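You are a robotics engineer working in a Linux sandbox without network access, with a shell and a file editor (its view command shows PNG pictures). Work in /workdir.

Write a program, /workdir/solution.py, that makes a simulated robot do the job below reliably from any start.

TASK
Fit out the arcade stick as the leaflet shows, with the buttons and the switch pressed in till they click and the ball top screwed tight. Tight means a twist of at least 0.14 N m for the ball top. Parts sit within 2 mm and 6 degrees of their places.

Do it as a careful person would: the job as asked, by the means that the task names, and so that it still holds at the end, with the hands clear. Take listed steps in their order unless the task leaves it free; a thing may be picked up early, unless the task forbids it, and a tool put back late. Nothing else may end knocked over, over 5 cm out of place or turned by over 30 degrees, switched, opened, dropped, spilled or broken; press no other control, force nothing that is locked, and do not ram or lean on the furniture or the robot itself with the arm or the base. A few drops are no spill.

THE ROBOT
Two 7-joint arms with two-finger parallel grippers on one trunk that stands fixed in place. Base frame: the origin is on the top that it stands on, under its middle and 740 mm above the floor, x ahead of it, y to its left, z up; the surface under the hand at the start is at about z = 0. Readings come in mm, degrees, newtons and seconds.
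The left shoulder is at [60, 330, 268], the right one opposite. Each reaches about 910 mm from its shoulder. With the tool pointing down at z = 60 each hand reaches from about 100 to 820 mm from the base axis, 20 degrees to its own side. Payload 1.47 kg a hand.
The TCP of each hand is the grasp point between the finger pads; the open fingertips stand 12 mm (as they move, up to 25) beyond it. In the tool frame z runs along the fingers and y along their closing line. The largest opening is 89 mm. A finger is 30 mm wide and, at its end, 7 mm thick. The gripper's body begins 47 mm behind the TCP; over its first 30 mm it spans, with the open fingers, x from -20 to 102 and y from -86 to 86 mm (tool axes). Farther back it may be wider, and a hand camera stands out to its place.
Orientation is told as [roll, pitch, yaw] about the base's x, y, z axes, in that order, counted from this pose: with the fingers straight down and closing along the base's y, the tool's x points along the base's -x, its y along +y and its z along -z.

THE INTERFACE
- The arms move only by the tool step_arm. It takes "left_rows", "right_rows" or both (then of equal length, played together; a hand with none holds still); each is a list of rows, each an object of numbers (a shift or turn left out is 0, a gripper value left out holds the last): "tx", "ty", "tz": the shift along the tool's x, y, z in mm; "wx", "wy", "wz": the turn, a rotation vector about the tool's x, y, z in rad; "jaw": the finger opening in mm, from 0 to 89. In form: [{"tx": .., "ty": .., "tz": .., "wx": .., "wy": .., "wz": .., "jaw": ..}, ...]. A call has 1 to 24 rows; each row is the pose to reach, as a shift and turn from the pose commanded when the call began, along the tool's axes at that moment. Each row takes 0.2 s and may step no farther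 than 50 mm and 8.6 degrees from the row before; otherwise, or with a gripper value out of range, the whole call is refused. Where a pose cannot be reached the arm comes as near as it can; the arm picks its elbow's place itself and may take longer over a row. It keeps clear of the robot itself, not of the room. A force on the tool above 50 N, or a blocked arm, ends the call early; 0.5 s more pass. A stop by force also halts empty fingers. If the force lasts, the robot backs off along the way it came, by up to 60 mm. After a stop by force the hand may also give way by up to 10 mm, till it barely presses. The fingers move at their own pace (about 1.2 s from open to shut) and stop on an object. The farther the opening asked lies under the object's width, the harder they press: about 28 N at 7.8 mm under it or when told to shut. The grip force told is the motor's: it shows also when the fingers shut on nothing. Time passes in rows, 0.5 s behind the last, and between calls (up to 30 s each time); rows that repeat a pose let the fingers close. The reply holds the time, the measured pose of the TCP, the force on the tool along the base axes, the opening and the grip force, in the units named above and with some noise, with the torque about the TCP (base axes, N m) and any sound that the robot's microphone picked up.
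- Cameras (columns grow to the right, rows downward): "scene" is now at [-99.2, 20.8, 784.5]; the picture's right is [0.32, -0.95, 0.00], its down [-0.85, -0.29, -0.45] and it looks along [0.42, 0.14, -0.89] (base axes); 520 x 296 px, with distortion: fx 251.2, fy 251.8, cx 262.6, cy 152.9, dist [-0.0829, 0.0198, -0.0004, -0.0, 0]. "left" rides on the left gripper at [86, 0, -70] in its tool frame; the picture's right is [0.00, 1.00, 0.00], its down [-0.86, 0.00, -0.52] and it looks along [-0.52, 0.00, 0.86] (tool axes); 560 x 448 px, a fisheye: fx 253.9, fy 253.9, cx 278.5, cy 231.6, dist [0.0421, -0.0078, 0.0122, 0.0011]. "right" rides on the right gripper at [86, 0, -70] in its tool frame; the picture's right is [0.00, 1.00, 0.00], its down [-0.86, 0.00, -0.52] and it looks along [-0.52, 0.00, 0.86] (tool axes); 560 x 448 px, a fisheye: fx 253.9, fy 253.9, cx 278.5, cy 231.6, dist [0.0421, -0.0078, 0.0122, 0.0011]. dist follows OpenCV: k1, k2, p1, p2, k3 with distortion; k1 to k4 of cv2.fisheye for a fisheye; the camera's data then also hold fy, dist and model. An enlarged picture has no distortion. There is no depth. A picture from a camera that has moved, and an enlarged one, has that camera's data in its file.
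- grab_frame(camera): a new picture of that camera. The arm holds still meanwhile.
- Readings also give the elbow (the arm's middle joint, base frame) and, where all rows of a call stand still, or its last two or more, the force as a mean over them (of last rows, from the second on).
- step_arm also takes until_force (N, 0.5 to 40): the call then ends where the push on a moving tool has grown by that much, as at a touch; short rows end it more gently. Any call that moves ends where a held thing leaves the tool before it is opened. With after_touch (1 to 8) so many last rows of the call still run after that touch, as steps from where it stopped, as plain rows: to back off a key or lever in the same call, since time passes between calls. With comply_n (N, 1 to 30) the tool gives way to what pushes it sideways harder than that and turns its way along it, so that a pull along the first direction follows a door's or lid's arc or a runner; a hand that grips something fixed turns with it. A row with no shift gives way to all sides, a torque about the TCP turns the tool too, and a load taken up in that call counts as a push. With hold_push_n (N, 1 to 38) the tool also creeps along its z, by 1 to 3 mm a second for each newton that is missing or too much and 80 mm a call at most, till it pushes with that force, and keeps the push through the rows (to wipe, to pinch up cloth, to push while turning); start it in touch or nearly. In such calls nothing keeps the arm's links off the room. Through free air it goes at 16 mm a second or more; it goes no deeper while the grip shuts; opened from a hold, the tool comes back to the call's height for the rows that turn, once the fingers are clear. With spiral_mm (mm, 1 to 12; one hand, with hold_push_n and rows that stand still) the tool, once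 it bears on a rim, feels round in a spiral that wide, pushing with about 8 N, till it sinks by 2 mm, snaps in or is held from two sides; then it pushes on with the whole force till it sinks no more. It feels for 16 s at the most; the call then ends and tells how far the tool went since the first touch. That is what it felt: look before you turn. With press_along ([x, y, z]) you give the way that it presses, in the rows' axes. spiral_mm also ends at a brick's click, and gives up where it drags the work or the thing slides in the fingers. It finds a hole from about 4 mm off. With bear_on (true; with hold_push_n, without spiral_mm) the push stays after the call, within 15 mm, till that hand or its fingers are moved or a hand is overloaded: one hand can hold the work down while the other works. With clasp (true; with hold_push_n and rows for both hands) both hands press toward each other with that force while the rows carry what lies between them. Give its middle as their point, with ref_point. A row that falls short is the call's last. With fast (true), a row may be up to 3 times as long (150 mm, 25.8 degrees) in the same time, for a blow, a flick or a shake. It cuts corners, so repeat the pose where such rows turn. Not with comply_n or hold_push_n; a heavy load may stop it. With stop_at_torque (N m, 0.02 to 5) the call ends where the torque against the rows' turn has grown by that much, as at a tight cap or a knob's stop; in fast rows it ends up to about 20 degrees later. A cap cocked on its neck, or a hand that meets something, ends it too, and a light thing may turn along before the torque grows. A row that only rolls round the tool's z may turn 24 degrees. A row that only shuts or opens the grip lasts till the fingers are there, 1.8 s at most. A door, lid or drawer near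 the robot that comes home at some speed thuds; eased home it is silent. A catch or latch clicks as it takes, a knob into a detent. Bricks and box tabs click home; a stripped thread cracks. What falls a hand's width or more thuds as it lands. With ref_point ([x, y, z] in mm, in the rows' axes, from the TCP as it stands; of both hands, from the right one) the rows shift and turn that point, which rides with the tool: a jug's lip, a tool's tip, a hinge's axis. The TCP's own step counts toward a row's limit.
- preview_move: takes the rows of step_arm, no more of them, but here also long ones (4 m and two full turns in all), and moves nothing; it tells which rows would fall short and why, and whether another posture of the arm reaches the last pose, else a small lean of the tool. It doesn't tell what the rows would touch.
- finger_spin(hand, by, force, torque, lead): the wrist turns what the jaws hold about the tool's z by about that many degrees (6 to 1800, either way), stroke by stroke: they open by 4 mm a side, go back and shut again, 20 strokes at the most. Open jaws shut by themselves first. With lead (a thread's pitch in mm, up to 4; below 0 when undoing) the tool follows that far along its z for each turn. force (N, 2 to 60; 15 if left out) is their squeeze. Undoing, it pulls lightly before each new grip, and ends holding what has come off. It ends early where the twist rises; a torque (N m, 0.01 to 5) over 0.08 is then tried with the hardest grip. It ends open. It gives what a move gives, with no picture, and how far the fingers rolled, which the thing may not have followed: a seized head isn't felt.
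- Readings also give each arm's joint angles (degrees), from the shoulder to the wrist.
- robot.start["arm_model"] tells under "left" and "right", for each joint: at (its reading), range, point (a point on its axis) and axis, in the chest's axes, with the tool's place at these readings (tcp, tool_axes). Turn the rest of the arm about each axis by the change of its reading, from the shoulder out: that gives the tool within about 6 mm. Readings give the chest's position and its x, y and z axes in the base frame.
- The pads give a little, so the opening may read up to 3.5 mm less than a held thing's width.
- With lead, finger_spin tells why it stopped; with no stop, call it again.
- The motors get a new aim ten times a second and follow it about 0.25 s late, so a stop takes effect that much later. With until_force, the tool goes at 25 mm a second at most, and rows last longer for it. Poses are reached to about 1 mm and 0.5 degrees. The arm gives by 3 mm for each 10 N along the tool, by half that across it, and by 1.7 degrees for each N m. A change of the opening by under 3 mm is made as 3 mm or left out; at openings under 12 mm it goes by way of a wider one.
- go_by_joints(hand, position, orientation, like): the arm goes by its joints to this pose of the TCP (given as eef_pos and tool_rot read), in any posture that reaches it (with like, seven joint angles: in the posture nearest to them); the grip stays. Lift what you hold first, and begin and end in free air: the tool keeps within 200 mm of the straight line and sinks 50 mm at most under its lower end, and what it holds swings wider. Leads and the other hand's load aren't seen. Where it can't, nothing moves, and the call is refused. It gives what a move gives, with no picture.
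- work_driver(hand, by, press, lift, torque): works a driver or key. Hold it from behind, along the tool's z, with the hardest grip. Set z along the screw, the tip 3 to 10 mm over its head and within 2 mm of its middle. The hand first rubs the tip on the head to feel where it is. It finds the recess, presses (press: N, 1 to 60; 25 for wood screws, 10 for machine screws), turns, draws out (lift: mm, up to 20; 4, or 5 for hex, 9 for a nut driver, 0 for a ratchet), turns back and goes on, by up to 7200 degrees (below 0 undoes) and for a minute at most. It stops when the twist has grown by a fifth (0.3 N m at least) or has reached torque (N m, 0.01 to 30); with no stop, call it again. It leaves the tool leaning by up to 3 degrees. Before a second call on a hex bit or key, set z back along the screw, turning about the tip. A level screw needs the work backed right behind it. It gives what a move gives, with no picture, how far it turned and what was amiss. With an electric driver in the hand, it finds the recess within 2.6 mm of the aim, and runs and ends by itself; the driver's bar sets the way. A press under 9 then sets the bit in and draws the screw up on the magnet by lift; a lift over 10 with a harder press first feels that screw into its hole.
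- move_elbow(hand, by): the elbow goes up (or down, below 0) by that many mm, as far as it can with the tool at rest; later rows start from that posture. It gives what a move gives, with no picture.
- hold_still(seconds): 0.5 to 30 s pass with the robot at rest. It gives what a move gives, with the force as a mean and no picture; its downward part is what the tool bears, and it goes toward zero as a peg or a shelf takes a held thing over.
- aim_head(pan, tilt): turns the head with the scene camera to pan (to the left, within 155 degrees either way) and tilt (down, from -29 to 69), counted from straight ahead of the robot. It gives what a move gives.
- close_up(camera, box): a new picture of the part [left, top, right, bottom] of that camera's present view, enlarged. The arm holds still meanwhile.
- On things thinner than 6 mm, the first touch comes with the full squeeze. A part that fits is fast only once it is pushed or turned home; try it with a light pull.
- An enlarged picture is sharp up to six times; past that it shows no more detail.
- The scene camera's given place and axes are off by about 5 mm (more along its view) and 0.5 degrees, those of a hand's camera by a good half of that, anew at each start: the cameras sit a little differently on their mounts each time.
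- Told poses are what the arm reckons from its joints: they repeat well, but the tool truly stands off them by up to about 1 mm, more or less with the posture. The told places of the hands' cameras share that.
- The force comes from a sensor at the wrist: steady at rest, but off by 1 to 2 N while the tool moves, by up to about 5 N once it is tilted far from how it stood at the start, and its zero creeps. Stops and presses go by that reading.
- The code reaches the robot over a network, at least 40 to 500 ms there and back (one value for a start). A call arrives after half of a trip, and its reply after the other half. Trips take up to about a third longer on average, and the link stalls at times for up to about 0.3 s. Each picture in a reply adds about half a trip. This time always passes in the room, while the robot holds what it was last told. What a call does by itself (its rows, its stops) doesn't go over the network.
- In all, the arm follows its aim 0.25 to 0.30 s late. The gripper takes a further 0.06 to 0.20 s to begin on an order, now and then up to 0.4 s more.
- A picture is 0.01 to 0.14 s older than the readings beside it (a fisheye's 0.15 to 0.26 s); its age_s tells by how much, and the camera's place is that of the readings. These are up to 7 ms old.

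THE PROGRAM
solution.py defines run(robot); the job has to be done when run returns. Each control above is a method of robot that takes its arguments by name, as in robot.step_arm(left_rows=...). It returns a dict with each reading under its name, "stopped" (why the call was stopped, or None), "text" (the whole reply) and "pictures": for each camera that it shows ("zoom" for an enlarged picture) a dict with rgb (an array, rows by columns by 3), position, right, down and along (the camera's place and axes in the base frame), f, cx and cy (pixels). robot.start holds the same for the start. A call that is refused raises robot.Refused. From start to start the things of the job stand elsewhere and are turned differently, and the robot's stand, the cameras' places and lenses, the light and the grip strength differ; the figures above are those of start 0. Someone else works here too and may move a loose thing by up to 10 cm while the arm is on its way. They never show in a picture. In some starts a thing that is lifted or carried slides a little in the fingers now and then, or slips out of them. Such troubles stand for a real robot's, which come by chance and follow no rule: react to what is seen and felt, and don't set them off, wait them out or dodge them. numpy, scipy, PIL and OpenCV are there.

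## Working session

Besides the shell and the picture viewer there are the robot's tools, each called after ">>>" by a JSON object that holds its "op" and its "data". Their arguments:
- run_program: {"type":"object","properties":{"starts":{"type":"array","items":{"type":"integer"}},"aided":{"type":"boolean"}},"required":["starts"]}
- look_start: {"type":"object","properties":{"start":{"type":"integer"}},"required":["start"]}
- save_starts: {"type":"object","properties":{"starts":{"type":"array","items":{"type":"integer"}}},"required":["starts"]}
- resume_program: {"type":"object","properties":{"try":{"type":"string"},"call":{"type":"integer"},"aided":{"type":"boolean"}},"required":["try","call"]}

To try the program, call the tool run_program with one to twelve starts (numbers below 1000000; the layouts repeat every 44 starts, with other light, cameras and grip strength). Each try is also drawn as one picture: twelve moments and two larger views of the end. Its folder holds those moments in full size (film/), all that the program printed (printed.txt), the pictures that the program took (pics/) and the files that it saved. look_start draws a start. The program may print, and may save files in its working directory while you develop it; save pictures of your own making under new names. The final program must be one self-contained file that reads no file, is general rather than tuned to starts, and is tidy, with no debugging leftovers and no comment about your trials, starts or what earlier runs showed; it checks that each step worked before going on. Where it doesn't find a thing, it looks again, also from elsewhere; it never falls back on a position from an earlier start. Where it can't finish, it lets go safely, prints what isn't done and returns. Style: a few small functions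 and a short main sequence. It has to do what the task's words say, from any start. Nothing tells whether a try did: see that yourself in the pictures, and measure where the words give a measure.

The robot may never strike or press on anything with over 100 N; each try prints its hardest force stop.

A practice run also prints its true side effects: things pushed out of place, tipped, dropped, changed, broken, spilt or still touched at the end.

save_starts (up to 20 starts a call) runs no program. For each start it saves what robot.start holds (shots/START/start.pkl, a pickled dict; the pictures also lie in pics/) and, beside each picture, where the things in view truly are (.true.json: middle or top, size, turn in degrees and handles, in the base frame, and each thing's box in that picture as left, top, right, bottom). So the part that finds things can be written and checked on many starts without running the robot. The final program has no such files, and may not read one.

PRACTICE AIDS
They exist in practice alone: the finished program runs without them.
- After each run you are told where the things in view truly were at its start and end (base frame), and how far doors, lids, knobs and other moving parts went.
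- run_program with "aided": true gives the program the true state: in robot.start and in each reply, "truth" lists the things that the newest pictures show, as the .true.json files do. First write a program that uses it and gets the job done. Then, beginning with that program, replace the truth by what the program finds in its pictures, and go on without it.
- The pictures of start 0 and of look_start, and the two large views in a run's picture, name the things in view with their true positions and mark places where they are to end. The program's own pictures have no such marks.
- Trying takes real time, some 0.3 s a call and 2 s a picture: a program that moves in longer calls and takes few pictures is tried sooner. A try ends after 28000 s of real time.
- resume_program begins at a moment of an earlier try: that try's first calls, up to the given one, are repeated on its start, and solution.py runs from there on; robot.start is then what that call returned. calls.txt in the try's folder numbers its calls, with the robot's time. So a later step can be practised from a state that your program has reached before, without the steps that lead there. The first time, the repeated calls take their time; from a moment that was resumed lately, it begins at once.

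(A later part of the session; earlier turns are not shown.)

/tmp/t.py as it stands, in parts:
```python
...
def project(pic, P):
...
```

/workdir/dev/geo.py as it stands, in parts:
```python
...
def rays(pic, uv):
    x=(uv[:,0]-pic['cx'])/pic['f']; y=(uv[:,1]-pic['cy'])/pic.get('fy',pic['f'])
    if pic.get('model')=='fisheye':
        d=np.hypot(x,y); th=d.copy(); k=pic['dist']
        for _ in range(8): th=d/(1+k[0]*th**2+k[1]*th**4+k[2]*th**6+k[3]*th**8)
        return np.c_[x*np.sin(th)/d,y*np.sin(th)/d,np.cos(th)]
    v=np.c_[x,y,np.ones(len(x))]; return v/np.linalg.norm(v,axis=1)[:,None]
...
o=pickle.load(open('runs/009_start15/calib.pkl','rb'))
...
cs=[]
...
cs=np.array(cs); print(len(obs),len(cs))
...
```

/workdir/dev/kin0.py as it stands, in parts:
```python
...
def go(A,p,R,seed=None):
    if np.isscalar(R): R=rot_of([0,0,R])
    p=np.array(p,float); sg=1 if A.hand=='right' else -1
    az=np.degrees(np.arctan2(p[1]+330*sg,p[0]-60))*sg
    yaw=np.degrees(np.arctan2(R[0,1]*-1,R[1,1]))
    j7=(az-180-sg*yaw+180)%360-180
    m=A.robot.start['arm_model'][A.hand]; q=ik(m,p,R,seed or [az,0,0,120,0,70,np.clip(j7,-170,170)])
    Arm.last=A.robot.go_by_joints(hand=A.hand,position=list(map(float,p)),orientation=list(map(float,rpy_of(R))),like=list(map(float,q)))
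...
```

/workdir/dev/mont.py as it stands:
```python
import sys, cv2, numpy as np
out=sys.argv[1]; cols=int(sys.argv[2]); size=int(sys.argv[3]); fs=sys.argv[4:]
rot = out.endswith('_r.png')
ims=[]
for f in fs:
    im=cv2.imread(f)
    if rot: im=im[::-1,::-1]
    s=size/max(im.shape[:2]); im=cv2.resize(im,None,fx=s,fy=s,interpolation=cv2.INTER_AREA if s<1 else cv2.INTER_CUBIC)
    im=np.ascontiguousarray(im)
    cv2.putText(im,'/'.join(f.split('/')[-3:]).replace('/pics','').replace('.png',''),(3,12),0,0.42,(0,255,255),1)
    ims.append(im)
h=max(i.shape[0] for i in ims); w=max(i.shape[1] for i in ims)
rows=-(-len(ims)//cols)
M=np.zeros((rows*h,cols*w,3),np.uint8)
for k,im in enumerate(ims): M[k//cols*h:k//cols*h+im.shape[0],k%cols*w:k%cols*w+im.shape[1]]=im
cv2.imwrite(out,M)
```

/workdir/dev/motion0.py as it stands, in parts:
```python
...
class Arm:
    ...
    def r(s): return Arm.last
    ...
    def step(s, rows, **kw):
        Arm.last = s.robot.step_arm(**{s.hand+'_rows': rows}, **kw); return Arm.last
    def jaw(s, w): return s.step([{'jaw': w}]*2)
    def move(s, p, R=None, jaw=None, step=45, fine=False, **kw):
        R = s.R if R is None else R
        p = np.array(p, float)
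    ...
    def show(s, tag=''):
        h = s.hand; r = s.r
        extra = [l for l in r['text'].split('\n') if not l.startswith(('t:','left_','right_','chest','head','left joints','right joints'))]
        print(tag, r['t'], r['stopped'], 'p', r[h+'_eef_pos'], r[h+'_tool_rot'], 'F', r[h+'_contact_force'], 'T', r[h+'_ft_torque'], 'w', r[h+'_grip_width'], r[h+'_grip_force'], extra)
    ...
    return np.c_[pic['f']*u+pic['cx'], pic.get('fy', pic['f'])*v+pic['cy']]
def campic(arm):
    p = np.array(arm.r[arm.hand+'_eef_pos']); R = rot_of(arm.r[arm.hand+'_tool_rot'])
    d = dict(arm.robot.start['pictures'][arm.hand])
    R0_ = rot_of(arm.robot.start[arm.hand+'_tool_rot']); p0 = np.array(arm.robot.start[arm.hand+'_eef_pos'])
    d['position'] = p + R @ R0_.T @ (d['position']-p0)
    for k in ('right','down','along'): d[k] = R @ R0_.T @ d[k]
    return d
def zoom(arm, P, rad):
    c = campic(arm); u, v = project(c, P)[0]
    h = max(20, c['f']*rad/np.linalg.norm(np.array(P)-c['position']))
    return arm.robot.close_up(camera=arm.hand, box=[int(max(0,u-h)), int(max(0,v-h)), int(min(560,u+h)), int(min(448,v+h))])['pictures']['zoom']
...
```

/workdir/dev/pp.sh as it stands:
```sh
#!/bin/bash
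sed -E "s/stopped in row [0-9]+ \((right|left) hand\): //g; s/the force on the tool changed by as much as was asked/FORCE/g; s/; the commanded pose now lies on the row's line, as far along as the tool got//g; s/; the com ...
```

>>> {"op": "resume_program", "data": {"try": "runs/011_start15", "call": 126, "aided": true}}

```text
start 15: the program ran to its end; ended at 242 s after 55 calls; force stops 0; side effects: none; picture: runs/012_start15/film.png
truly, at the start (base frame, mm): shaft sleeve middle [213.0, 197.0, 6.0], turned -64.0 degrees; dust washer middle [315.0, 241.0, 13.0], turned 91.0 degrees; large arcade button middle [196.0, -42.0, 14.0], turned -93.0 degrees; large arcade button middle [285.0, 300.0, 18.0], turned 172.0 degrees; large arcade button middle [146.0, -118.0, 14.0], turned 39.0 degrees; large arcade button middle [301.0, 376.0, 14.0], turned 4.0 degrees; large arcade button middle [255.0, -345.0, 14.0], turned -69.0 degrees; large arcade button middle [477.0, -8.0, 14.0], turned -120.0 degrees; large arcade button middle [205.0, 283.0, 14.0], turned 99.0 degrees; large arcade button middle [421.0, -365.0, 14.0], turned -42.0 degrees; small arcade button middle [303.0, -251.0, 18.0], turned 41.0 degrees; small arcade button middle [432.0, 267.0, 18.0], turned -140.0 degrees; small arcade button middle [501.0, -259.0, 14.0], turned -12.0 degrees; rocker switch middle [291.0, -206.0, 12.0], turned -76.0 degrees; ball top middle [519.0, 300.0, 17.0], turned 154.0 degrees; arcade stick case middle [340.0, 20.0, 46.0], turned -90.0 degrees
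truly, at the end (base frame, mm): shaft sleeve middle [213.0, 197.0, 6.0], turned -64.0 degrees; dust washer middle [315.0, 241.0, 13.0], turned 91.0 degrees; large arcade button middle [355.0, -99.0, 50.0], turned -94.0 degrees; large arcade button middle [285.0, 300.0, 18.0], turned 172.0 degrees; large arcade button middle [146.0, -118.0, 14.0], turned 39.0 degrees; large arcade button middle [301.0, 376.0, 14.0], turned 4.0 degrees; large arcade button middle [312.0, -383.0, 14.0], turned -73.0 degrees; large arcade button middle [477.0, -8.0, 14.0], turned -120.0 degrees; large arcade button middle [205.0, 283.0, 14.0], turned 99.0 degrees; large arcade button middle [360.0, -59.0, 50.0], turned -39.0 degrees; small arcade button middle [408.0, -41.0, 50.0], turned 41.0 degrees; small arcade button middle [432.0, 267.0, 18.0], turned -140.0 degrees; small arcade button middle [501.0, -259.0, 14.0], turned -12.0 degrees; rocker switch middle [291.0, -206.0, 12.0], turned -76.0 degrees; ball top middle [519.0, 300.0, 17.0], turned 154.0 degrees; arcade stick case middle [340.0, 20.0, 46.0], turned -90.0 degrees
5 200.7 None p [359.7, -59.2, 86.7] [-0.3, 0.1, -44.9] F [-9.9, -8.4, 26.4] T [-0.26, 0.22, 0.0] w 0.0 22.5 []
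push 35 203.0 None p [359.8, -59.2, 86.6] [-0.4, 0.1, -44.9] F [-12.7, -10.6, 33.3] T [-0.34, 0.26, -0.01] w 0.0 22.1 []
touch 207.9 stopped in row 4 (right hand): the force on the tool changed by as much as was asked; the commanded pose now lies on the row's line, as far along as the tool got p [354.0, -98.5, 86.8] [-0.2, 0.1, -44.9] F [-0.4, 0.3, 1.0] T [-0.04, -0.1, 0.0] w 0.0 22.7 ["stopped in row 4 (right hand): the force on the tool changed by as much as was asked; the commanded pose now lies on the row's line, as far along as the tool got"]
plain 209.1 None p [354.1, -98.5, 86.8] [-0.2, 0.1, -44.9] F [-2.5, -1.6, 7.5] T [-0.08, 0.01, 0.0] w 0.0 21.7 []
plain 210.3 None p [354.1, -98.5, 86.8] [-0.1, 0.1, -44.9] F [-3.0, -3.0, 11.7] T [-0.12, -0.01, 0.01] w 0.0 22.7 []
plain 211.6 None p [354.1, -98.4, 86.7] [-0.2, 0.1, -44.9] F [-4.8, -4.5, 16.3] T [-0.14, 0.06, 0.0] w 0.0 22.0 []
plain 212.8 None p [354.1, -98.4, 86.7] [-0.2, 0.1, -44.9] F [-6.5, -6.1, 21.2] T [-0.15, 0.13, 0.01] w 0.0 21.9 []
plain 214.0 None p [354.1, -98.4, 86.7] [-0.2, 0.1, -44.9] F [-8.6, -7.5, 26.2] T [-0.19, 0.15, 0.0] w 0.0 22.0 []
(0, 0, 0) [-0.    0.28 -0.  ] [-0.2, 0.1, -44.9]
(0, 0, 0) [-0.    0.28 -0.  ] [-0.2, 0.1, -44.9]
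(0.5, 0, 0) [-0.5   0.28 -0.  ] [-0.2, 0.1, -44.9]
(0.5, 0, 0) [-1.    0.28 -0.  ] [-0.2, 0.1, -44.9]
(0.5, 0, 0) [ 0.13  0.21 -0.2 ] [-0.2, 0.1, -44.9]
(0.5, 0, 0) [-0.44  0.29 -0.2 ] [-0.2, 0.1, -44.9]
(-0.5, 0, 0) [ 0.06  0.29 -0.2 ] [-0.2, 0.1, -44.9]
(-0.5, 0, 0) [ 0.56  0.29 -0.2 ] [-0.2, 0.1, -44.9]
(-0.5, 0, 0) [-0.57  0.64 -0.1 ] [-0.2, 0.1, -44.9]
(-0.5, 0, 0) [-0.07  0.49 -0.1 ] [-0.2, 0.1, -44.9]
(0, 0.5, 0) [-0.07 -0.01 -0.1 ] [-0.2, 0.1, -44.9]
(0, 0.5, 0) [-0.57  0.27 -0.  ] [-0.2, 0.1, -44.9]
(0, 0.5, 0) [0.28 0.48 0.1 ] [-0.2, 0.1, -44.9]
(0, -0.5, 0) [-0.78  0.2   0.1 ] [-0.2, 0.1, -44.9]
(0, -0.5, 0) [-0.78  0.7   0.2 ] [-0.2, 0.1, -44.9]
(0, -0.5, 0) [0.07 0.35 0.1 ] [-0.2, 0.1, -44.9]
(0, 0, 10) [-0.02  0.3  -0.1 ] [-0.2, 0.1, -44.9]
(0, 0, 10) [-0.04  0.32  0.2 ] [-0.2, 0.1, -44.9]
(0, 0, 10) [0.09 1.04 0.7 ] [-0.3, 0.1, -44.9]
(0, 0, -10) [-0.18  0.46 -0.  ] [-0.2, 0.1, -44.9]
(0, 0, -10) [0.05 0.23 0.1 ] [-0.2, 0.1, -44.9]
(0, 0, -10) [ 0.21  0.5  -0.  ] [-0.2, 0.1, -44.9]
(0, 0, 30) [-0.12  0.69 -0.3 ] [-0.2, 0.1, -44.9]
(0, 0, 0) [-0.12  0.55 -0.1 ] [-0.2, 0.1, -44.9]
(0, 0, 0) [-0.12  0.55 -0.1 ] [-0.2, 0.1, -44.9]
```

```bash
cd /workdir; dev/pp.sh runs/012_start15/printed.txt | sed -E 's/T \[[^]]*\]//' | cut -c1-260 | head -12
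```

```text
touch 177.2 FORCE p [407.7, -42.0, 86.8] [-0.3, 0.1, -44.9] F [-0.1, 0.0, 0.2]  w 0.0 23.0 
press 12 178.8 FORCE p [407.9, -41.8, 86.8] [-0.3, 0.1, -44.9] F [-0.7, -0.3, 1.2]  w 0.0 22.6 
press 16 180.7 FORCE p [408.0, -41.8, 86.8] [-0.2, 0.1, -44.9] F [-0.2, 0.0, 0.1]  w 0.0 22.4 
press 20 182.9 FORCE p [407.9, -41.8, 87.0] [-0.3, 0.1, -44.9] F [-0.1, -0.1, 0.1]  w 0.0 22.8 
press 25 185.3 FORCE p [407.9, -41.0, 86.8] [-0.2, 0.1, -44.9] F [-0.1, 0.3, 1.5]  w 0.0 21.7 
press 30 188.0 FORCE p [407.0, -41.8, 86.6] [-0.3, 0.1, -44.9] F [-1.2, -0.7, 2.5]  w 0.0 22.5 
press 38 191.3 FORCE p [407.1, -42.2, 86.7] [-0.2, 0.1, -44.9] F [0.1, 0.2, 0.5]  w 0.0 23.0 
touch 196.3 FORCE p [359.6, -59.4, 86.8] [-0.2, 0.1, -44.9] F [-0.2, 0.1, 1.0]  w 0.0 22.6 
push 15 198.5 None p [359.7, -59.3, 86.7] [-0.3, 0.1, -44.9] F [-5.5, -4.4, 14.7]  w 0.0 21.9
push 25 200.7 None p [359.7, -59.2, 86.7] [-0.3, 0.1, -44.9] F [-9.9, -8.4, 26.4]  w 0.0 22.5
push 35 203.0 None p [359.8, -59.2, 86.6] [-0.4, 0.1, -44.9] F [-12.7, -10.6, 33.3]  w 0.0 22.1
touch 207.9 FORCE p [354.0, -98.5, 86.8] [-0.2, 0.1, -44.9] F [-0.4, 0.3, 1.0]  w 0.0 22.7 
```

```bash
cd /workdir; sed -n '68,80p' runs/011_start15/calls.txt | tr '\n' ';'; cat dev/motion0.py dev/kin0.py > solution.py; cat >> solution.py <<'E'
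def run(robot):
    L, R = Arm(robot,'left'), Arm(robot,'right')
    std=set(robot.start)-{'heard','sound'}
    def sh(tag):
        R.show(tag); print('   keys',{k:v for k,v in R.r.items() if not k.startswith(('left','right','chest','text','truth','stopped'))})
    t=np.array([354.3,-98.6,55]); print(robot.start['text'])
    R.move(t+[0,0,48],fine=True); sh('over')
    for z in (43,41,39,37,35,34):
        R.move(t+[0,0,z]); sh(z)
    R.jaw(45); sh('open'); R.move(t+[0,0,65]); sh('up');zoom(R,t+[0,0,10],25)
    R.move(t+[0,0,62],jaw=0); R.jaw(0); R.move(t+[0,0,20],step=3,until_force=2); sh('touch')
    for i in range(9): R.step([{'tz':1.5}]*2); sh('plain')
    R.move(t+[0,0,65],jaw=45); zoom(R,t+[0,0,10],25)
E
```

```text
68 94.7 s step_arm;69 95.5 s step_arm;70 97.1 s step_arm;71 98.5 s step_arm;72 100.7 s go_by_joints;73 101.8 s step_arm;74 102.7 s step_arm;75 104.3 s step_arm;76 105.1 s step_arm;77 105.2 s close_up;78 107.5 s step_arm;79 110.9 s step_arm;80 112.3 s step_arm;
```

>>> {"op": "resume_program", "data": {"try": "runs/011_start15", "call": 72, "aided": true}}

```text
start 15: the program crashed; ended at 113 s after 12 calls; force stops 0; side effects: none; picture: runs/013_start15/film.png
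truly, at the start (base frame, mm): shaft sleeve middle [213.0, 197.0, 6.0], turned -64.0 degrees; dust washer middle [315.0, 241.0, 13.0], turned 91.0 degrees; large arcade button middle [196.0, -42.0, 14.0], turned -93.0 degrees; large arcade button middle [285.0, 300.0, 18.0], turned 172.0 degrees; large arcade button middle [146.0, -118.0, 14.0], turned 39.0 degrees; large arcade button middle [301.0, 376.0, 14.0], turned 4.0 degrees; large arcade button middle [255.0, -345.0, 14.0], turned -69.0 degrees; large arcade button middle [477.0, -8.0, 14.0], turned -120.0 degrees; large arcade button middle [205.0, 283.0, 14.0], turned 99.0 degrees; large arcade button middle [421.0, -365.0, 14.0], turned -42.0 degrees; small arcade button middle [303.0, -251.0, 18.0], turned 41.0 degrees; small arcade button middle [432.0, 267.0, 18.0], turned -140.0 degrees; small arcade button middle [501.0, -259.0, 14.0], turned -12.0 degrees; rocker switch middle [291.0, -206.0, 12.0], turned -76.0 degrees; ball top middle [519.0, 300.0, 17.0], turned 154.0 degrees; arcade stick case middle [340.0, 20.0, 46.0], turned -90.0 degrees
truly, at the end (base frame, mm): shaft sleeve middle [213.0, 197.0, 6.0], turned -64.0 degrees; dust washer middle [315.0, 241.0, 13.0], turned 91.0 degrees; large arcade button middle [352.0, -99.0, 62.0], turned -90.0 degrees; large arcade button middle [285.0, 300.0, 18.0], turned 172.0 degrees; large arcade button middle [146.0, -118.0, 14.0], turned 39.0 degrees; large arcade button middle [301.0, 376.0, 14.0], turned 4.0 degrees; large arcade button middle [312.0, -383.0, 14.0], turned -73.0 degrees; large arcade button middle [477.0, -8.0, 14.0], turned -120.0 degrees; large arcade button middle [205.0, 283.0, 14.0], turned 99.0 degrees; large arcade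 button middle [360.0, -60.0, 50.0], turned -40.0 degrees; small arcade button middle [303.0, -251.0, 18.0], turned 41.0 degrees; small arcade button middle [432.0, 267.0, 18.0], turned -140.0 degrees; small arcade button middle [501.0, -259.0, 14.0], turned -12.0 degrees; rocker switch middle [291.0, -206.0, 12.0], turned -76.0 degrees; ball top middle [519.0, 300.0, 17.0], turned 154.0 degrees; arcade stick case middle [340.0, 20.0, 46.0], turned -90.0 degrees
96.4]
right_elbow: [37.0, -347.9, 563.9]
chest position: [-0.1, 0.1, 268.0]
chest axes: [[1.0, 0.0, 0.0], [0.0, 1.0, 0.0], [0.0, 0.0, 1.0]]
head pan, tilt: [7.7, 62.4]
over 104.9 None p [354.2, -98.1, 103.2] [0.0, 0.1, -44.9] F [-0.3, 0.0, 0.0] T [0.0, -0.04, -0.01] w 32.9 27.9 []
   keys {'t': 104.9, 'head pan, tilt': [7.7, 62.4], 'pictures': {}}
43 105.8 None p [354.3, -99.5, 97.4] [-0.1, 0.1, -44.9] F [-0.3, -0.3, -0.1] T [0.04, -0.04, 0.0] w 32.9 28.0 []
   keys {'t': 105.8, 'head pan, tilt': [7.7, 62.4], 'pictures': {}}
41 106.6 None p [353.8, -98.5, 96.6] [-0.1, 0.1, -44.9] F [-0.5, 0.0, 0.4] T [0.0, -0.07, -0.01] w 32.9 28.6 []
   keys {'t': 106.6, 'head pan, tilt': [7.7, 62.4], 'pictures': {}}
39 107.4 None p [354.5, -98.2, 96.1] [-0.2, 0.1, -44.9] F [-5.3, -2.0, 8.1] T [-0.09, 0.01, -0.02] w 32.9 27.6 []
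   keys {'t': 107.4, 'head pan, tilt': [7.7, 62.4], 'pictures': {}}
37 108.2 None p [354.4, -98.3, 96.0] [0.0, 0.1, -44.9] F [-7.2, -2.6, 14.3] T [-0.07, 0.01, -0.02] w 32.9 27.8 []
   keys {'t': 108.2, 'head pan, tilt': [7.7, 62.4], 'pictures': {}}
35 109.1 None p [352.2, -99.1, 91.8] [-0.4, 0.2, -44.8] F [-13.3, -5.8, 21.5] T [-0.17, 0.27, -0.02] w 32.9 27.8 []
   keys {'t': 109.1, 'head pan, tilt': [7.7, 62.4], 'pictures': {}}
34 109.9 None p [350.6, -99.7, 88.5] [-1.1, 0.4, -44.8] F [-20.9, -8.7, 26.7] T [-0.27, 0.48, -0.06] w 32.9 27.9 []
   keys {'t': 109.9, 'head pan, tilt': [7.7, 62.4], 'pictures': {}}
open 111.9 None p [350.7, -99.8, 88.7] [-1.2, 0.3, -44.8] F [-0.3, 0.4, 0.0] T [-0.04, -0.04, -0.01] w 45.1 0.1 []
   keys {'t': 111.9, 'head pan, tilt': [7.7, 62.4], 'pictures': {}}
up 112.7 None p [359.4, -98.1, 112.0] [-0.3, -0.2, -44.8] F [-0.4, 0.1, 0.0] T [-0.02, -0.05, 0.0] w 45.1 0.1 []
   keys {'t': 112.7, 'head pan, tilt': [7.7, 62.4], 'pictures': {}}
Traceback (most recent call last):
  File "solution.py", line 106, in run
    R.jaw(45); sh('open'); R.move(t+[0,0,65]); sh('up');zoom(R,t+[0,0,10],25)
                                                        ~~~~^^^^^^^^^^^^^^^^^
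  File "solution.py", line 63, in zoom
    c = campic(arm); u, v = project(c, P)[0]
  File "solution.py", line 57, in campic
    d = dict(arm.robot.start['pictures'][arm.hand])
             ~~~~~~~~~~~~~~~~~~~~~~~~~~~^^^^^^^^^^
KeyError: 'right'
```

```bash
cd /workdir; python3 - <<'E'
s=open('dev/motion0.py').read()
a=s.index('def campic'); b=s.index('def zoom')
s=s[:a]+'''def campic(arm):
    R=arm.R; a=np.radians(31.05)
    return dict(position=arm.p+R@[86,0,-70], right=R[:,1], down=R@[-np.cos(a),0,-np.sin(a)], along=R@[-np.sin(a),0,np.cos(a)], f=253.9, cx=278.5, cy=228, dist=[.0421,-.0078,.0122,.0011], model='fisheye')
'''+s[b:]
s=s.replace("""Arm.last = s.robot.step_arm(**{s.hand+'_rows': rows}, **kw); return Arm.last""","""Arm.last = s.robot.step_arm(**{s.hand+'_rows': rows}, **kw)
        odd={k:v for k,v in Arm.last.items() if not k.startswith(('left_','right_','left joints','right joints','chest','text','truth','stop','head pan','pictures','the right tool','the left tool')) and k!='t'}
        if odd: print('   !!', Arm.last['t'], odd)
        return Arm.last""")
open('dev/motion0.py','w').write(s)
E
cat dev/motion0.py dev/kin0.py > solution.py; cat >> solution.py <<'E'
def run(robot):
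    L, R = Arm(robot,'left'), Arm(robot,'right')
    go(L,[250,560,350],140)
    C=np.array([340,20,55.])
    for b,h in (([303,-251,4],(68,-24)),([421,-365,0],(20,-41)),([196,-42,0],(6,-2))):
        b=np.array(b,float); yaw=-45
        go(R,b+[0,0,190],yaw); R.move(b+[0,0,90],jaw=52); R.move(b+[0,0,42],fine=True); R.jaw(15); R.show('grip')
        R.move(b+[0,0,190])
        t=C+np.r_[h,0]+[-.5,-1,0]
        go(R,t+[0,0,135],yaw); R.move(t+[0,0,45],fine=True); R.show('over')
        R.move(t+[0,0,35],step=1.5,until_force=4); R.show('in')
        if R.r['stopped']:
            R.step([{}]*3,hold_push_n=8,spiral_mm=4); R.show('spiral')
        R.jaw(45); R.move(t+[0,0,70]); zoom(R,t+[0,0,10],32)
        R.jaw(0); R.move(t+[0,0,25],step=3,until_force=2); R.show('touch')
        for i in range(9): R.step([{'tz':1.5}]*2); R.show('plain')
        R.move(t+[0,0,65],jaw=52);  zoom(R,t+[0,0,10],32); R.move(t+[0,0,135])
E
```

```text
(no output)
```

>>> {"op": "run_program", "data": {"starts": [15], "aided": true}}

```text
start 15: the program ran to its end; ended at 116 s after 90 calls; force stops 0; side effects: none; picture: runs/014_start15/film.png
truly, at the start (base frame, mm): shaft sleeve middle [213.0, 197.0, 6.0], turned -64.0 degrees; dust washer middle [315.0, 241.0, 13.0], turned 91.0 degrees; large arcade button middle [196.0, -42.0, 14.0], turned -93.0 degrees; large arcade button middle [285.0, 300.0, 18.0], turned 172.0 degrees; large arcade button middle [146.0, -118.0, 14.0], turned 39.0 degrees; large arcade button middle [301.0, 376.0, 14.0], turned 4.0 degrees; large arcade button middle [255.0, -345.0, 14.0], turned -69.0 degrees; large arcade button middle [477.0, -8.0, 14.0], turned -120.0 degrees; large arcade button middle [205.0, 283.0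, 14.0], turned 99.0 degrees; large arcade button middle [421.0, -365.0, 14.0], turned -42.0 degrees; small arcade button middle [303.0, -251.0, 18.0], turned 41.0 degrees; small arcade button middle [432.0, 267.0, 18.0], turned -140.0 degrees; small arcade button middle [501.0, -259.0, 14.0], turned -12.0 degrees; rocker switch middle [291.0, -206.0, 12.0], turned -76.0 degrees; ball top middle [519.0, 300.0, 17.0], turned 154.0 degrees; arcade stick case middle [340.0, 20.0, 46.0], turned -90.0 degrees
truly, at the end (base frame, mm): shaft sleeve middle [213.0, 197.0, 6.0], turned -64.0 degrees; dust washer middle [315.0, 241.0, 13.0], turned 91.0 degrees; large arcade button middle [346.0, 18.0, 50.0], turned -94.0 degrees; large arcade button middle [285.0, 300.0, 18.0], turned 172.0 degrees; large arcade button middle [146.0, -118.0, 14.0], turned 39.0 degrees; large arcade button middle [301.0, 376.0, 14.0], turned 4.0 degrees; large arcade button middle [255.0, -345.0, 14.0], turned -69.0 degrees; large arcade button middle [477.0, -8.0, 14.0], turned -120.0 degrees; large arcade button middle [205.0, 283.0, 14.0], turned 99.0 degrees; large arcade button middle [473.0, -405.0, 14.0], turned -39.0 degrees; small arcade button middle [408.0, -4.0, 50.0], turned 39.0 degrees; small arcade button middle [432.0, 267.0, 18.0], turned -140.0 degrees; small arcade button middle [501.0, -259.0, 14.0], turned -12.0 degrees; rocker switch middle [291.0, -206.0, 12.0], turned -76.0 degrees; ball top middle [519.0, 300.0, 17.0], turned 154.0 degrees; arcade stick case middle [340.0, 20.0, 46.0], turned -90.0 degrees
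 78.3] [0.0, -0.4, -45.2] F [-3.7, -3.0, 9.1] T [-0.14, -0.07, -0.07] w 0.0 22.9 []
plain 71.9 None p [359.9, -21.3, 78.0] [0.0, -0.3, -45.1] F [-5.2, -4.1, 12.9] T [-0.1, -0.05, -0.05] w 0.0 22.1 []
plain 72.9 None p [359.9, -21.3, 77.9] [0.1, -0.3, -45.1] F [-6.2, -4.0, 15.4] T [-0.13, -0.05, -0.06] w 0.0 21.8 []
plain 74.0 None p [359.9, -21.3, 77.9] [0.1, -0.3, -45.1] F [-7.2, -4.8, 17.7] T [-0.14, -0.05, -0.06] w 0.0 21.8 []
plain 75.0 None p [359.9, -21.3, 77.9] [0.1, -0.3, -45.1] F [-8.6, -6.7, 22.3] T [-0.14, 0.0, -0.06] w 0.0 21.9 []
plain 76.0 None p [359.9, -21.2, 77.8] [0.1, -0.3, -45.1] F [-9.7, -7.2, 24.5] T [-0.2, -0.01, -0.07] w 0.0 22.0 []
grip 86.5 None p [196.9, -41.9, 42.1] [-0.4, 0.3, -44.7] F [-0.4, 0.3, 0.6] T [-0.03, -0.03, -0.01] w 32.9 27.4 []
over 94.5 None p [345.3, 17.0, 100.2] [0.0, 0.2, -45.1] F [-0.4, 0.0, 0.2] T [0.0, -0.05, -0.01] w 32.9 27.8 []
in 96.6 None p [345.4, 17.1, 89.9] [0.0, 0.2, -45.1] F [-0.3, 0.6, -0.3] T [0.01, 0.01, -0.01] w 32.9 28.2 []
touch 104.2 stopped in row 15 (right hand): the force on the tool changed by as much as was asked; the commanded pose now lies on the row's line, as far along as the tool got p [346.1, 17.2, 88.1] [0.0, 0.2, -45.1] F [-0.5, 0.0, 0.9] T [-0.04, -0.04, 0.0] w 0.0 22.1 ["stopped in row 15 (right hand): the force on the tool changed by as much as was asked; the commanded pose now lies on the row's line, as far along as the tool got"]
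plain 105.2 None p [345.6, 17.2, 88.0] [0.1, 0.2, -45.0] F [-0.8, 0.7, 3.9] T [-0.02, -0.03, 0.0] w 0.0 22.1 []
plain 106.3 None p [346.0, 17.5, 87.9] [0.0, 0.2, -45.1] F [-1.1, -1.5, 6.9] T [-0.08, -0.02, 0.0] w 0.0 21.8 []
plain 107.3 None p [346.0, 17.4, 87.8] [0.1, 0.2, -45.0] F [-2.4, -1.0, 8.4] T [-0.08, 0.01, 0.01] w 0.0 22.2 []
   !! 108.3 {'heard': 'snap'}
plain 108.3 None p [346.0, 17.0, 86.9] [0.1, 0.2, -45.0] F [-3.1, -2.4, 11.3] T [-0.12, 0.06, 0.0] w 0.0 21.9 ['heard: snap']
plain 109.4 None p [346.0, 17.1, 86.9] [0.0, 0.1, -45.1] F [-3.9, -4.7, 13.6] T [-0.16, 0.07, 0.01] w 0.0 22.1 []
plain 110.4 None p [346.0, 17.1, 86.9] [0.2, 0.2, -45.1] F [-3.3, -3.8, 16.5] T [-0.17, 0.05, 0.02] w 0.0 22.5 []
plain 111.4 None p [346.1, 17.2, 86.9] [0.2, 0.2, -45.0] F [-3.8, -4.6, 18.5] T [-0.18, 0.08, 0.04] w 0.0 22.5 []
plain 112.5 None p [346.1, 17.3, 86.9] [0.2, 0.2, -45.0] F [-5.3, -6.6, 23.1] T [-0.21, 0.13, 0.03] w 0.0 21.8 []
plain 113.5 None p [346.2, 17.4, 86.9] [0.2, 0.2, -45.0] F [-6.1, -7.3, 25.3] T [-0.25, 0.13, 0.02] w 0.0 21.9 []
```

```bash
cd /workdir; dev/pp.sh runs/014_start15/printed.txt | sed -E 's/T \[[^]]*\]//' | cut -c1-200 | head -18
```

```text
grip 12.0 None p [302.9, -250.7, 46.1] [-0.1, -0.2, -45.2] F [-0.4, 0.2, 0.0]  w 26.6 28.2
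over 18.4 None p [407.5, -5.1, 100.2] [-0.2, -0.1, -45.0] F [-0.1, 0.0, 0.1]  w 26.6 28.1
in 20.4 None p [407.6, -4.8, 90.2] [-0.2, -0.1, -45.0] F [-0.1, 0.2, 0.0]  w 26.6 27.8
touch 28.0 FORCE p [407.5, -4.9, 88.2] [-0.2, -0.1, -45.0] F [-0.3, 0.3, 1.1]  w 0.0 21.6 
plain 29.0 None p [407.7, -4.7, 88.0] [-0.2, -0.1, -45.0] F [-1.3, -0.7, 4.4]  w 0.0 21.3
plain 30.0 None p [407.7, -4.7, 88.0] [-0.2, -0.1, -45.0] F [-2.2, -1.8, 6.8]  w 0.0 21.7
plain 31.1 None p [407.7, -4.7, 87.9] [-0.2, -0.1, -45.0] F [-3.2, -2.7, 9.2]  w 0.0 22.4
   !! 32.1 {'heard': 'snap'}
plain 32.1 None p [407.8, -4.7, 86.8] [-0.2, -0.1, -45.0] F [-4.3, -3.8, 11.7]  w 0.0 21.8 ['heard: snap']
plain 33.1 None p [407.9, -4.7, 86.8] [-0.2, -0.1, -45.0] F [-5.2, -4.3, 13.1]  w 0.0 21.6
plain 34.2 None p [408.1, -4.6, 86.8] [-0.2, -0.1, -44.9] F [-6.4, -5.5, 16.9]  w 0.0 21.6
plain 35.2 None p [408.2, -4.5, 86.7] [-0.1, -0.1, -45.0] F [-5.6, -6.0, 18.5]  w 0.0 22.3
plain 36.2 None p [408.3, -4.4, 86.7] [0.0, -0.1, -45.0] F [-6.9, -6.0, 22.0]  w 0.0 21.9
plain 37.2 None p [408.7, -4.0, 86.9] [0.0, -0.1, -44.9] F [-7.5, -6.4, 23.7]  w 0.0 21.8
grip 48.0 None p [420.7, -365.2, 41.7] [0.0, 0.0, -45.1] F [-0.3, 0.1, 0.2]  w 14.8 0.0
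over 56.4 None p [360.4, -21.8, 99.6] [-0.1, -0.1, -45.1] F [-0.2, 0.2, -0.1]  w 14.8 0.0
in 58.5 None p [359.2, -22.0, 90.5] [-0.1, -0.1, -45.1] F [-0.4, -0.1, 0.1]  w 14.8 0.0
touch 66.8 None p [359.6, -21.7, 80.2] [-0.1, -0.1, -45.1] F [-0.3, 0.2, -0.1]  w 0.0 22.6
```

```bash
cd /workdir
cat >> dev/geo.py <<'E'
# pixel convention + ortho
d=s.x[:6]; z=s.x[6]
def ortho(pic,x0,x1,y0,y1,z,res):
    M=np.c_[pic['right'],pic['down'],pic['along']]; q=dict(pic); q['position']=pic['position']+M@d[:3]; M=M@Rot.from_rotvec(d[3:]/100).as_matrix()
    q['right'],q['down'],q['along']=M.T
    X,Y=np.meshgrid(np.arange(x1,x0,-res),np.arange(y1,y0,-res),indexing='ij')
    uv=project(q,np.c_[X.ravel(),Y.ravel(),np.full(X.size,z)]).reshape(*X.shape,2).astype(np.float32)
    return cv2.remap(pic['rgb'],uv[...,0],uv[...,1],cv2.INTER_CUBIC)
cx,cy=340-1.26,20+.35
for i in (4,):
    im=ortho(o[i][1]['pictures']['left'],cx-105,cx+105,cy-155,cy+155,54.9,.25)
    g=im.mean(2)
    def edges(prof,c0):
        gr=np.gradient(ndi.gaussian_filter1d(prof,1.5)); return [(round(c0-k*.25,1),int(gr[k])) for k in range(1,len(gr)-1) if abs(gr[k])>2 and abs(gr[k])>=max(abs(gr[k-1]),abs(gr[k+1]))]
    for y in (116,85,50,-41): print('y',y,edges(g[:,int((155-y)*4)],105))
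    for x in (66,-10,-50,20): print('x',x,edges(g[int((105-x)*4)],155))
    cv2.imwrite('/tmp/o.png',cv2.resize(im,None,fx=.7,fy=.7)[...,::-1])
for off in (0,.5,-.5):
    ob=[(i,pic,rays(pic,np.c_[project(dict(pic,position=np.zeros(3),right=np.eye(3)[0],down=np.eye(3)[1],along=np.eye(3)[2]),v)]+off),cen,rm) for i,pic,v,cen,rm in obs]
    idx=[np.argmin(np.linalg.norm(cs[:,:2]-x[3][:2],axis=1)) for x in ob]
    s=least_squares(res,np.r_[np.zeros(6),50,cs.ravel()],loss='soft_l1',f_scale=.3); print(off,s.cost,s.x[:7])
E
python3 dev/geo.py | tail -11
```

```text
y 116 [(93.8, -8), (91.0, 13), (74.8, 2), (73.2, -23), (59.2, 23), (5.5, -7), (2.8, 7), (-27.2, -7), (-29.8, 9), (-64.8, -27), (-76.2, 22), (-79.0, -14), (-82.8, 13), (-91.0, -29), (-92.5, 3), (-94.5, 10)]
y 85 [(93.5, -7), (91.0, 21), (89.2, -2), (21.0, -11), (19.2, 9), (-1.2, -27), (-5.5, 28), (-7.8, -7), (-10.0, -8), (-11.8, -2), (-13.8, 3), (-16.2, 7), (-20.5, -24), (-22.8, 27), (-43.8, -12), (-45.0, 14), (-64.8, -22), (-76.2, 20), (-79.0, -12), (-82.8, 13), (-91.2, -27), (-92.5, 4), (-94.5, 9), (-102.0, -23)]
y 50 [(93.8, -11), (91.0, 17), (-64.8, -18), (-72.5, -2), (-76.2, 20), (-79.0, -12), (-83.0, 14), (-91.2, -24), (-92.5, 4), (-93.5, -2), (-94.5, 9), (-100.8, -24)]
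y -41 [(91.0, 16), (34.8, -24), (32.5, 3), (4.5, 30), (-4.5, 2), (-6.2, -38), (-7.8, 4), (-34.8, -2), (-36.5, 30), (-65.0, -16), (-76.5, 17), (-79.0, -10), (-83.2, 10), (-91.5, -24), (-92.8, 4), (-94.8, 5)]
x 66 [(144.0, -9), (141.0, 14), (121.5, -19), (101.8, 25), (-12.5, -29), (-34.0, -2), (-36.2, 22), (-48.5, 2), (-50.5, -21), (-71.5, -4), (-74.2, 29), (-88.8, -21), (-112.8, 21), (-115.0, -3), (-141.8, -15), (-144.0, 13)]
x -10 [(144.2, -7), (141.0, 21), (121.2, -11), (119.5, 9), (98.8, -23), (96.5, 23), (93.8, -7), (92.0, 2), (89.5, -3), (87.0, -4), (85.5, 10), (83.8, 6), (79.8, -25), (77.0, 29), (56.0, -12), (54.8, 12), (0.8, 3), (-1.0, -2), (-31.2, -24), (-47.8, -5), (-51.5, 19), (-70.2, -23), (-85.5, -2), (-86.5, -2), (-90.5, 25), (-141.5, -21), (-143.8, 13)]
x -50 [(154.2, 4), (144.5, -9), (141.2, 22), (2.2, -8), (0.5, -9), (-3.8, 6), (-6.2, 17), (-9.2, -2), (-141.8, -14), (-144.0, 4), (-150.5, -4)]
x 20 [(144.2, -6), (141.0, 24), (98.5, -2), (95.0, -5), (80.8, 4), (77.5, 2), (3.0, -14), (-1.5, -2), (-5.2, 5), (-8.5, 18), (-26.2, -28), (-53.8, -7), (-56.5, 26), (-65.5, -30), (-91.8, -7), (-95.5, 23), (-97.8, -2), (-104.0, 4), (-106.0, -31), (-133.2, 21), (-136.0, -2), (-139.5, 2), (-141.5, -21), (-144.2, 16), (-146.0, -2)]
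0 289.924382889232 [ 0.59  2.36 -2.28 -0.39  0.19  0.23 55.14]
0.5 208.31824632780805 [ 0.27  2.01 -2.41 -0.42  0.19  0.25 55.11]
-0.5 427.72054530816735 [ 0.92  2.71 -2.11 -0.36  0.18  0.22 55.15]
```

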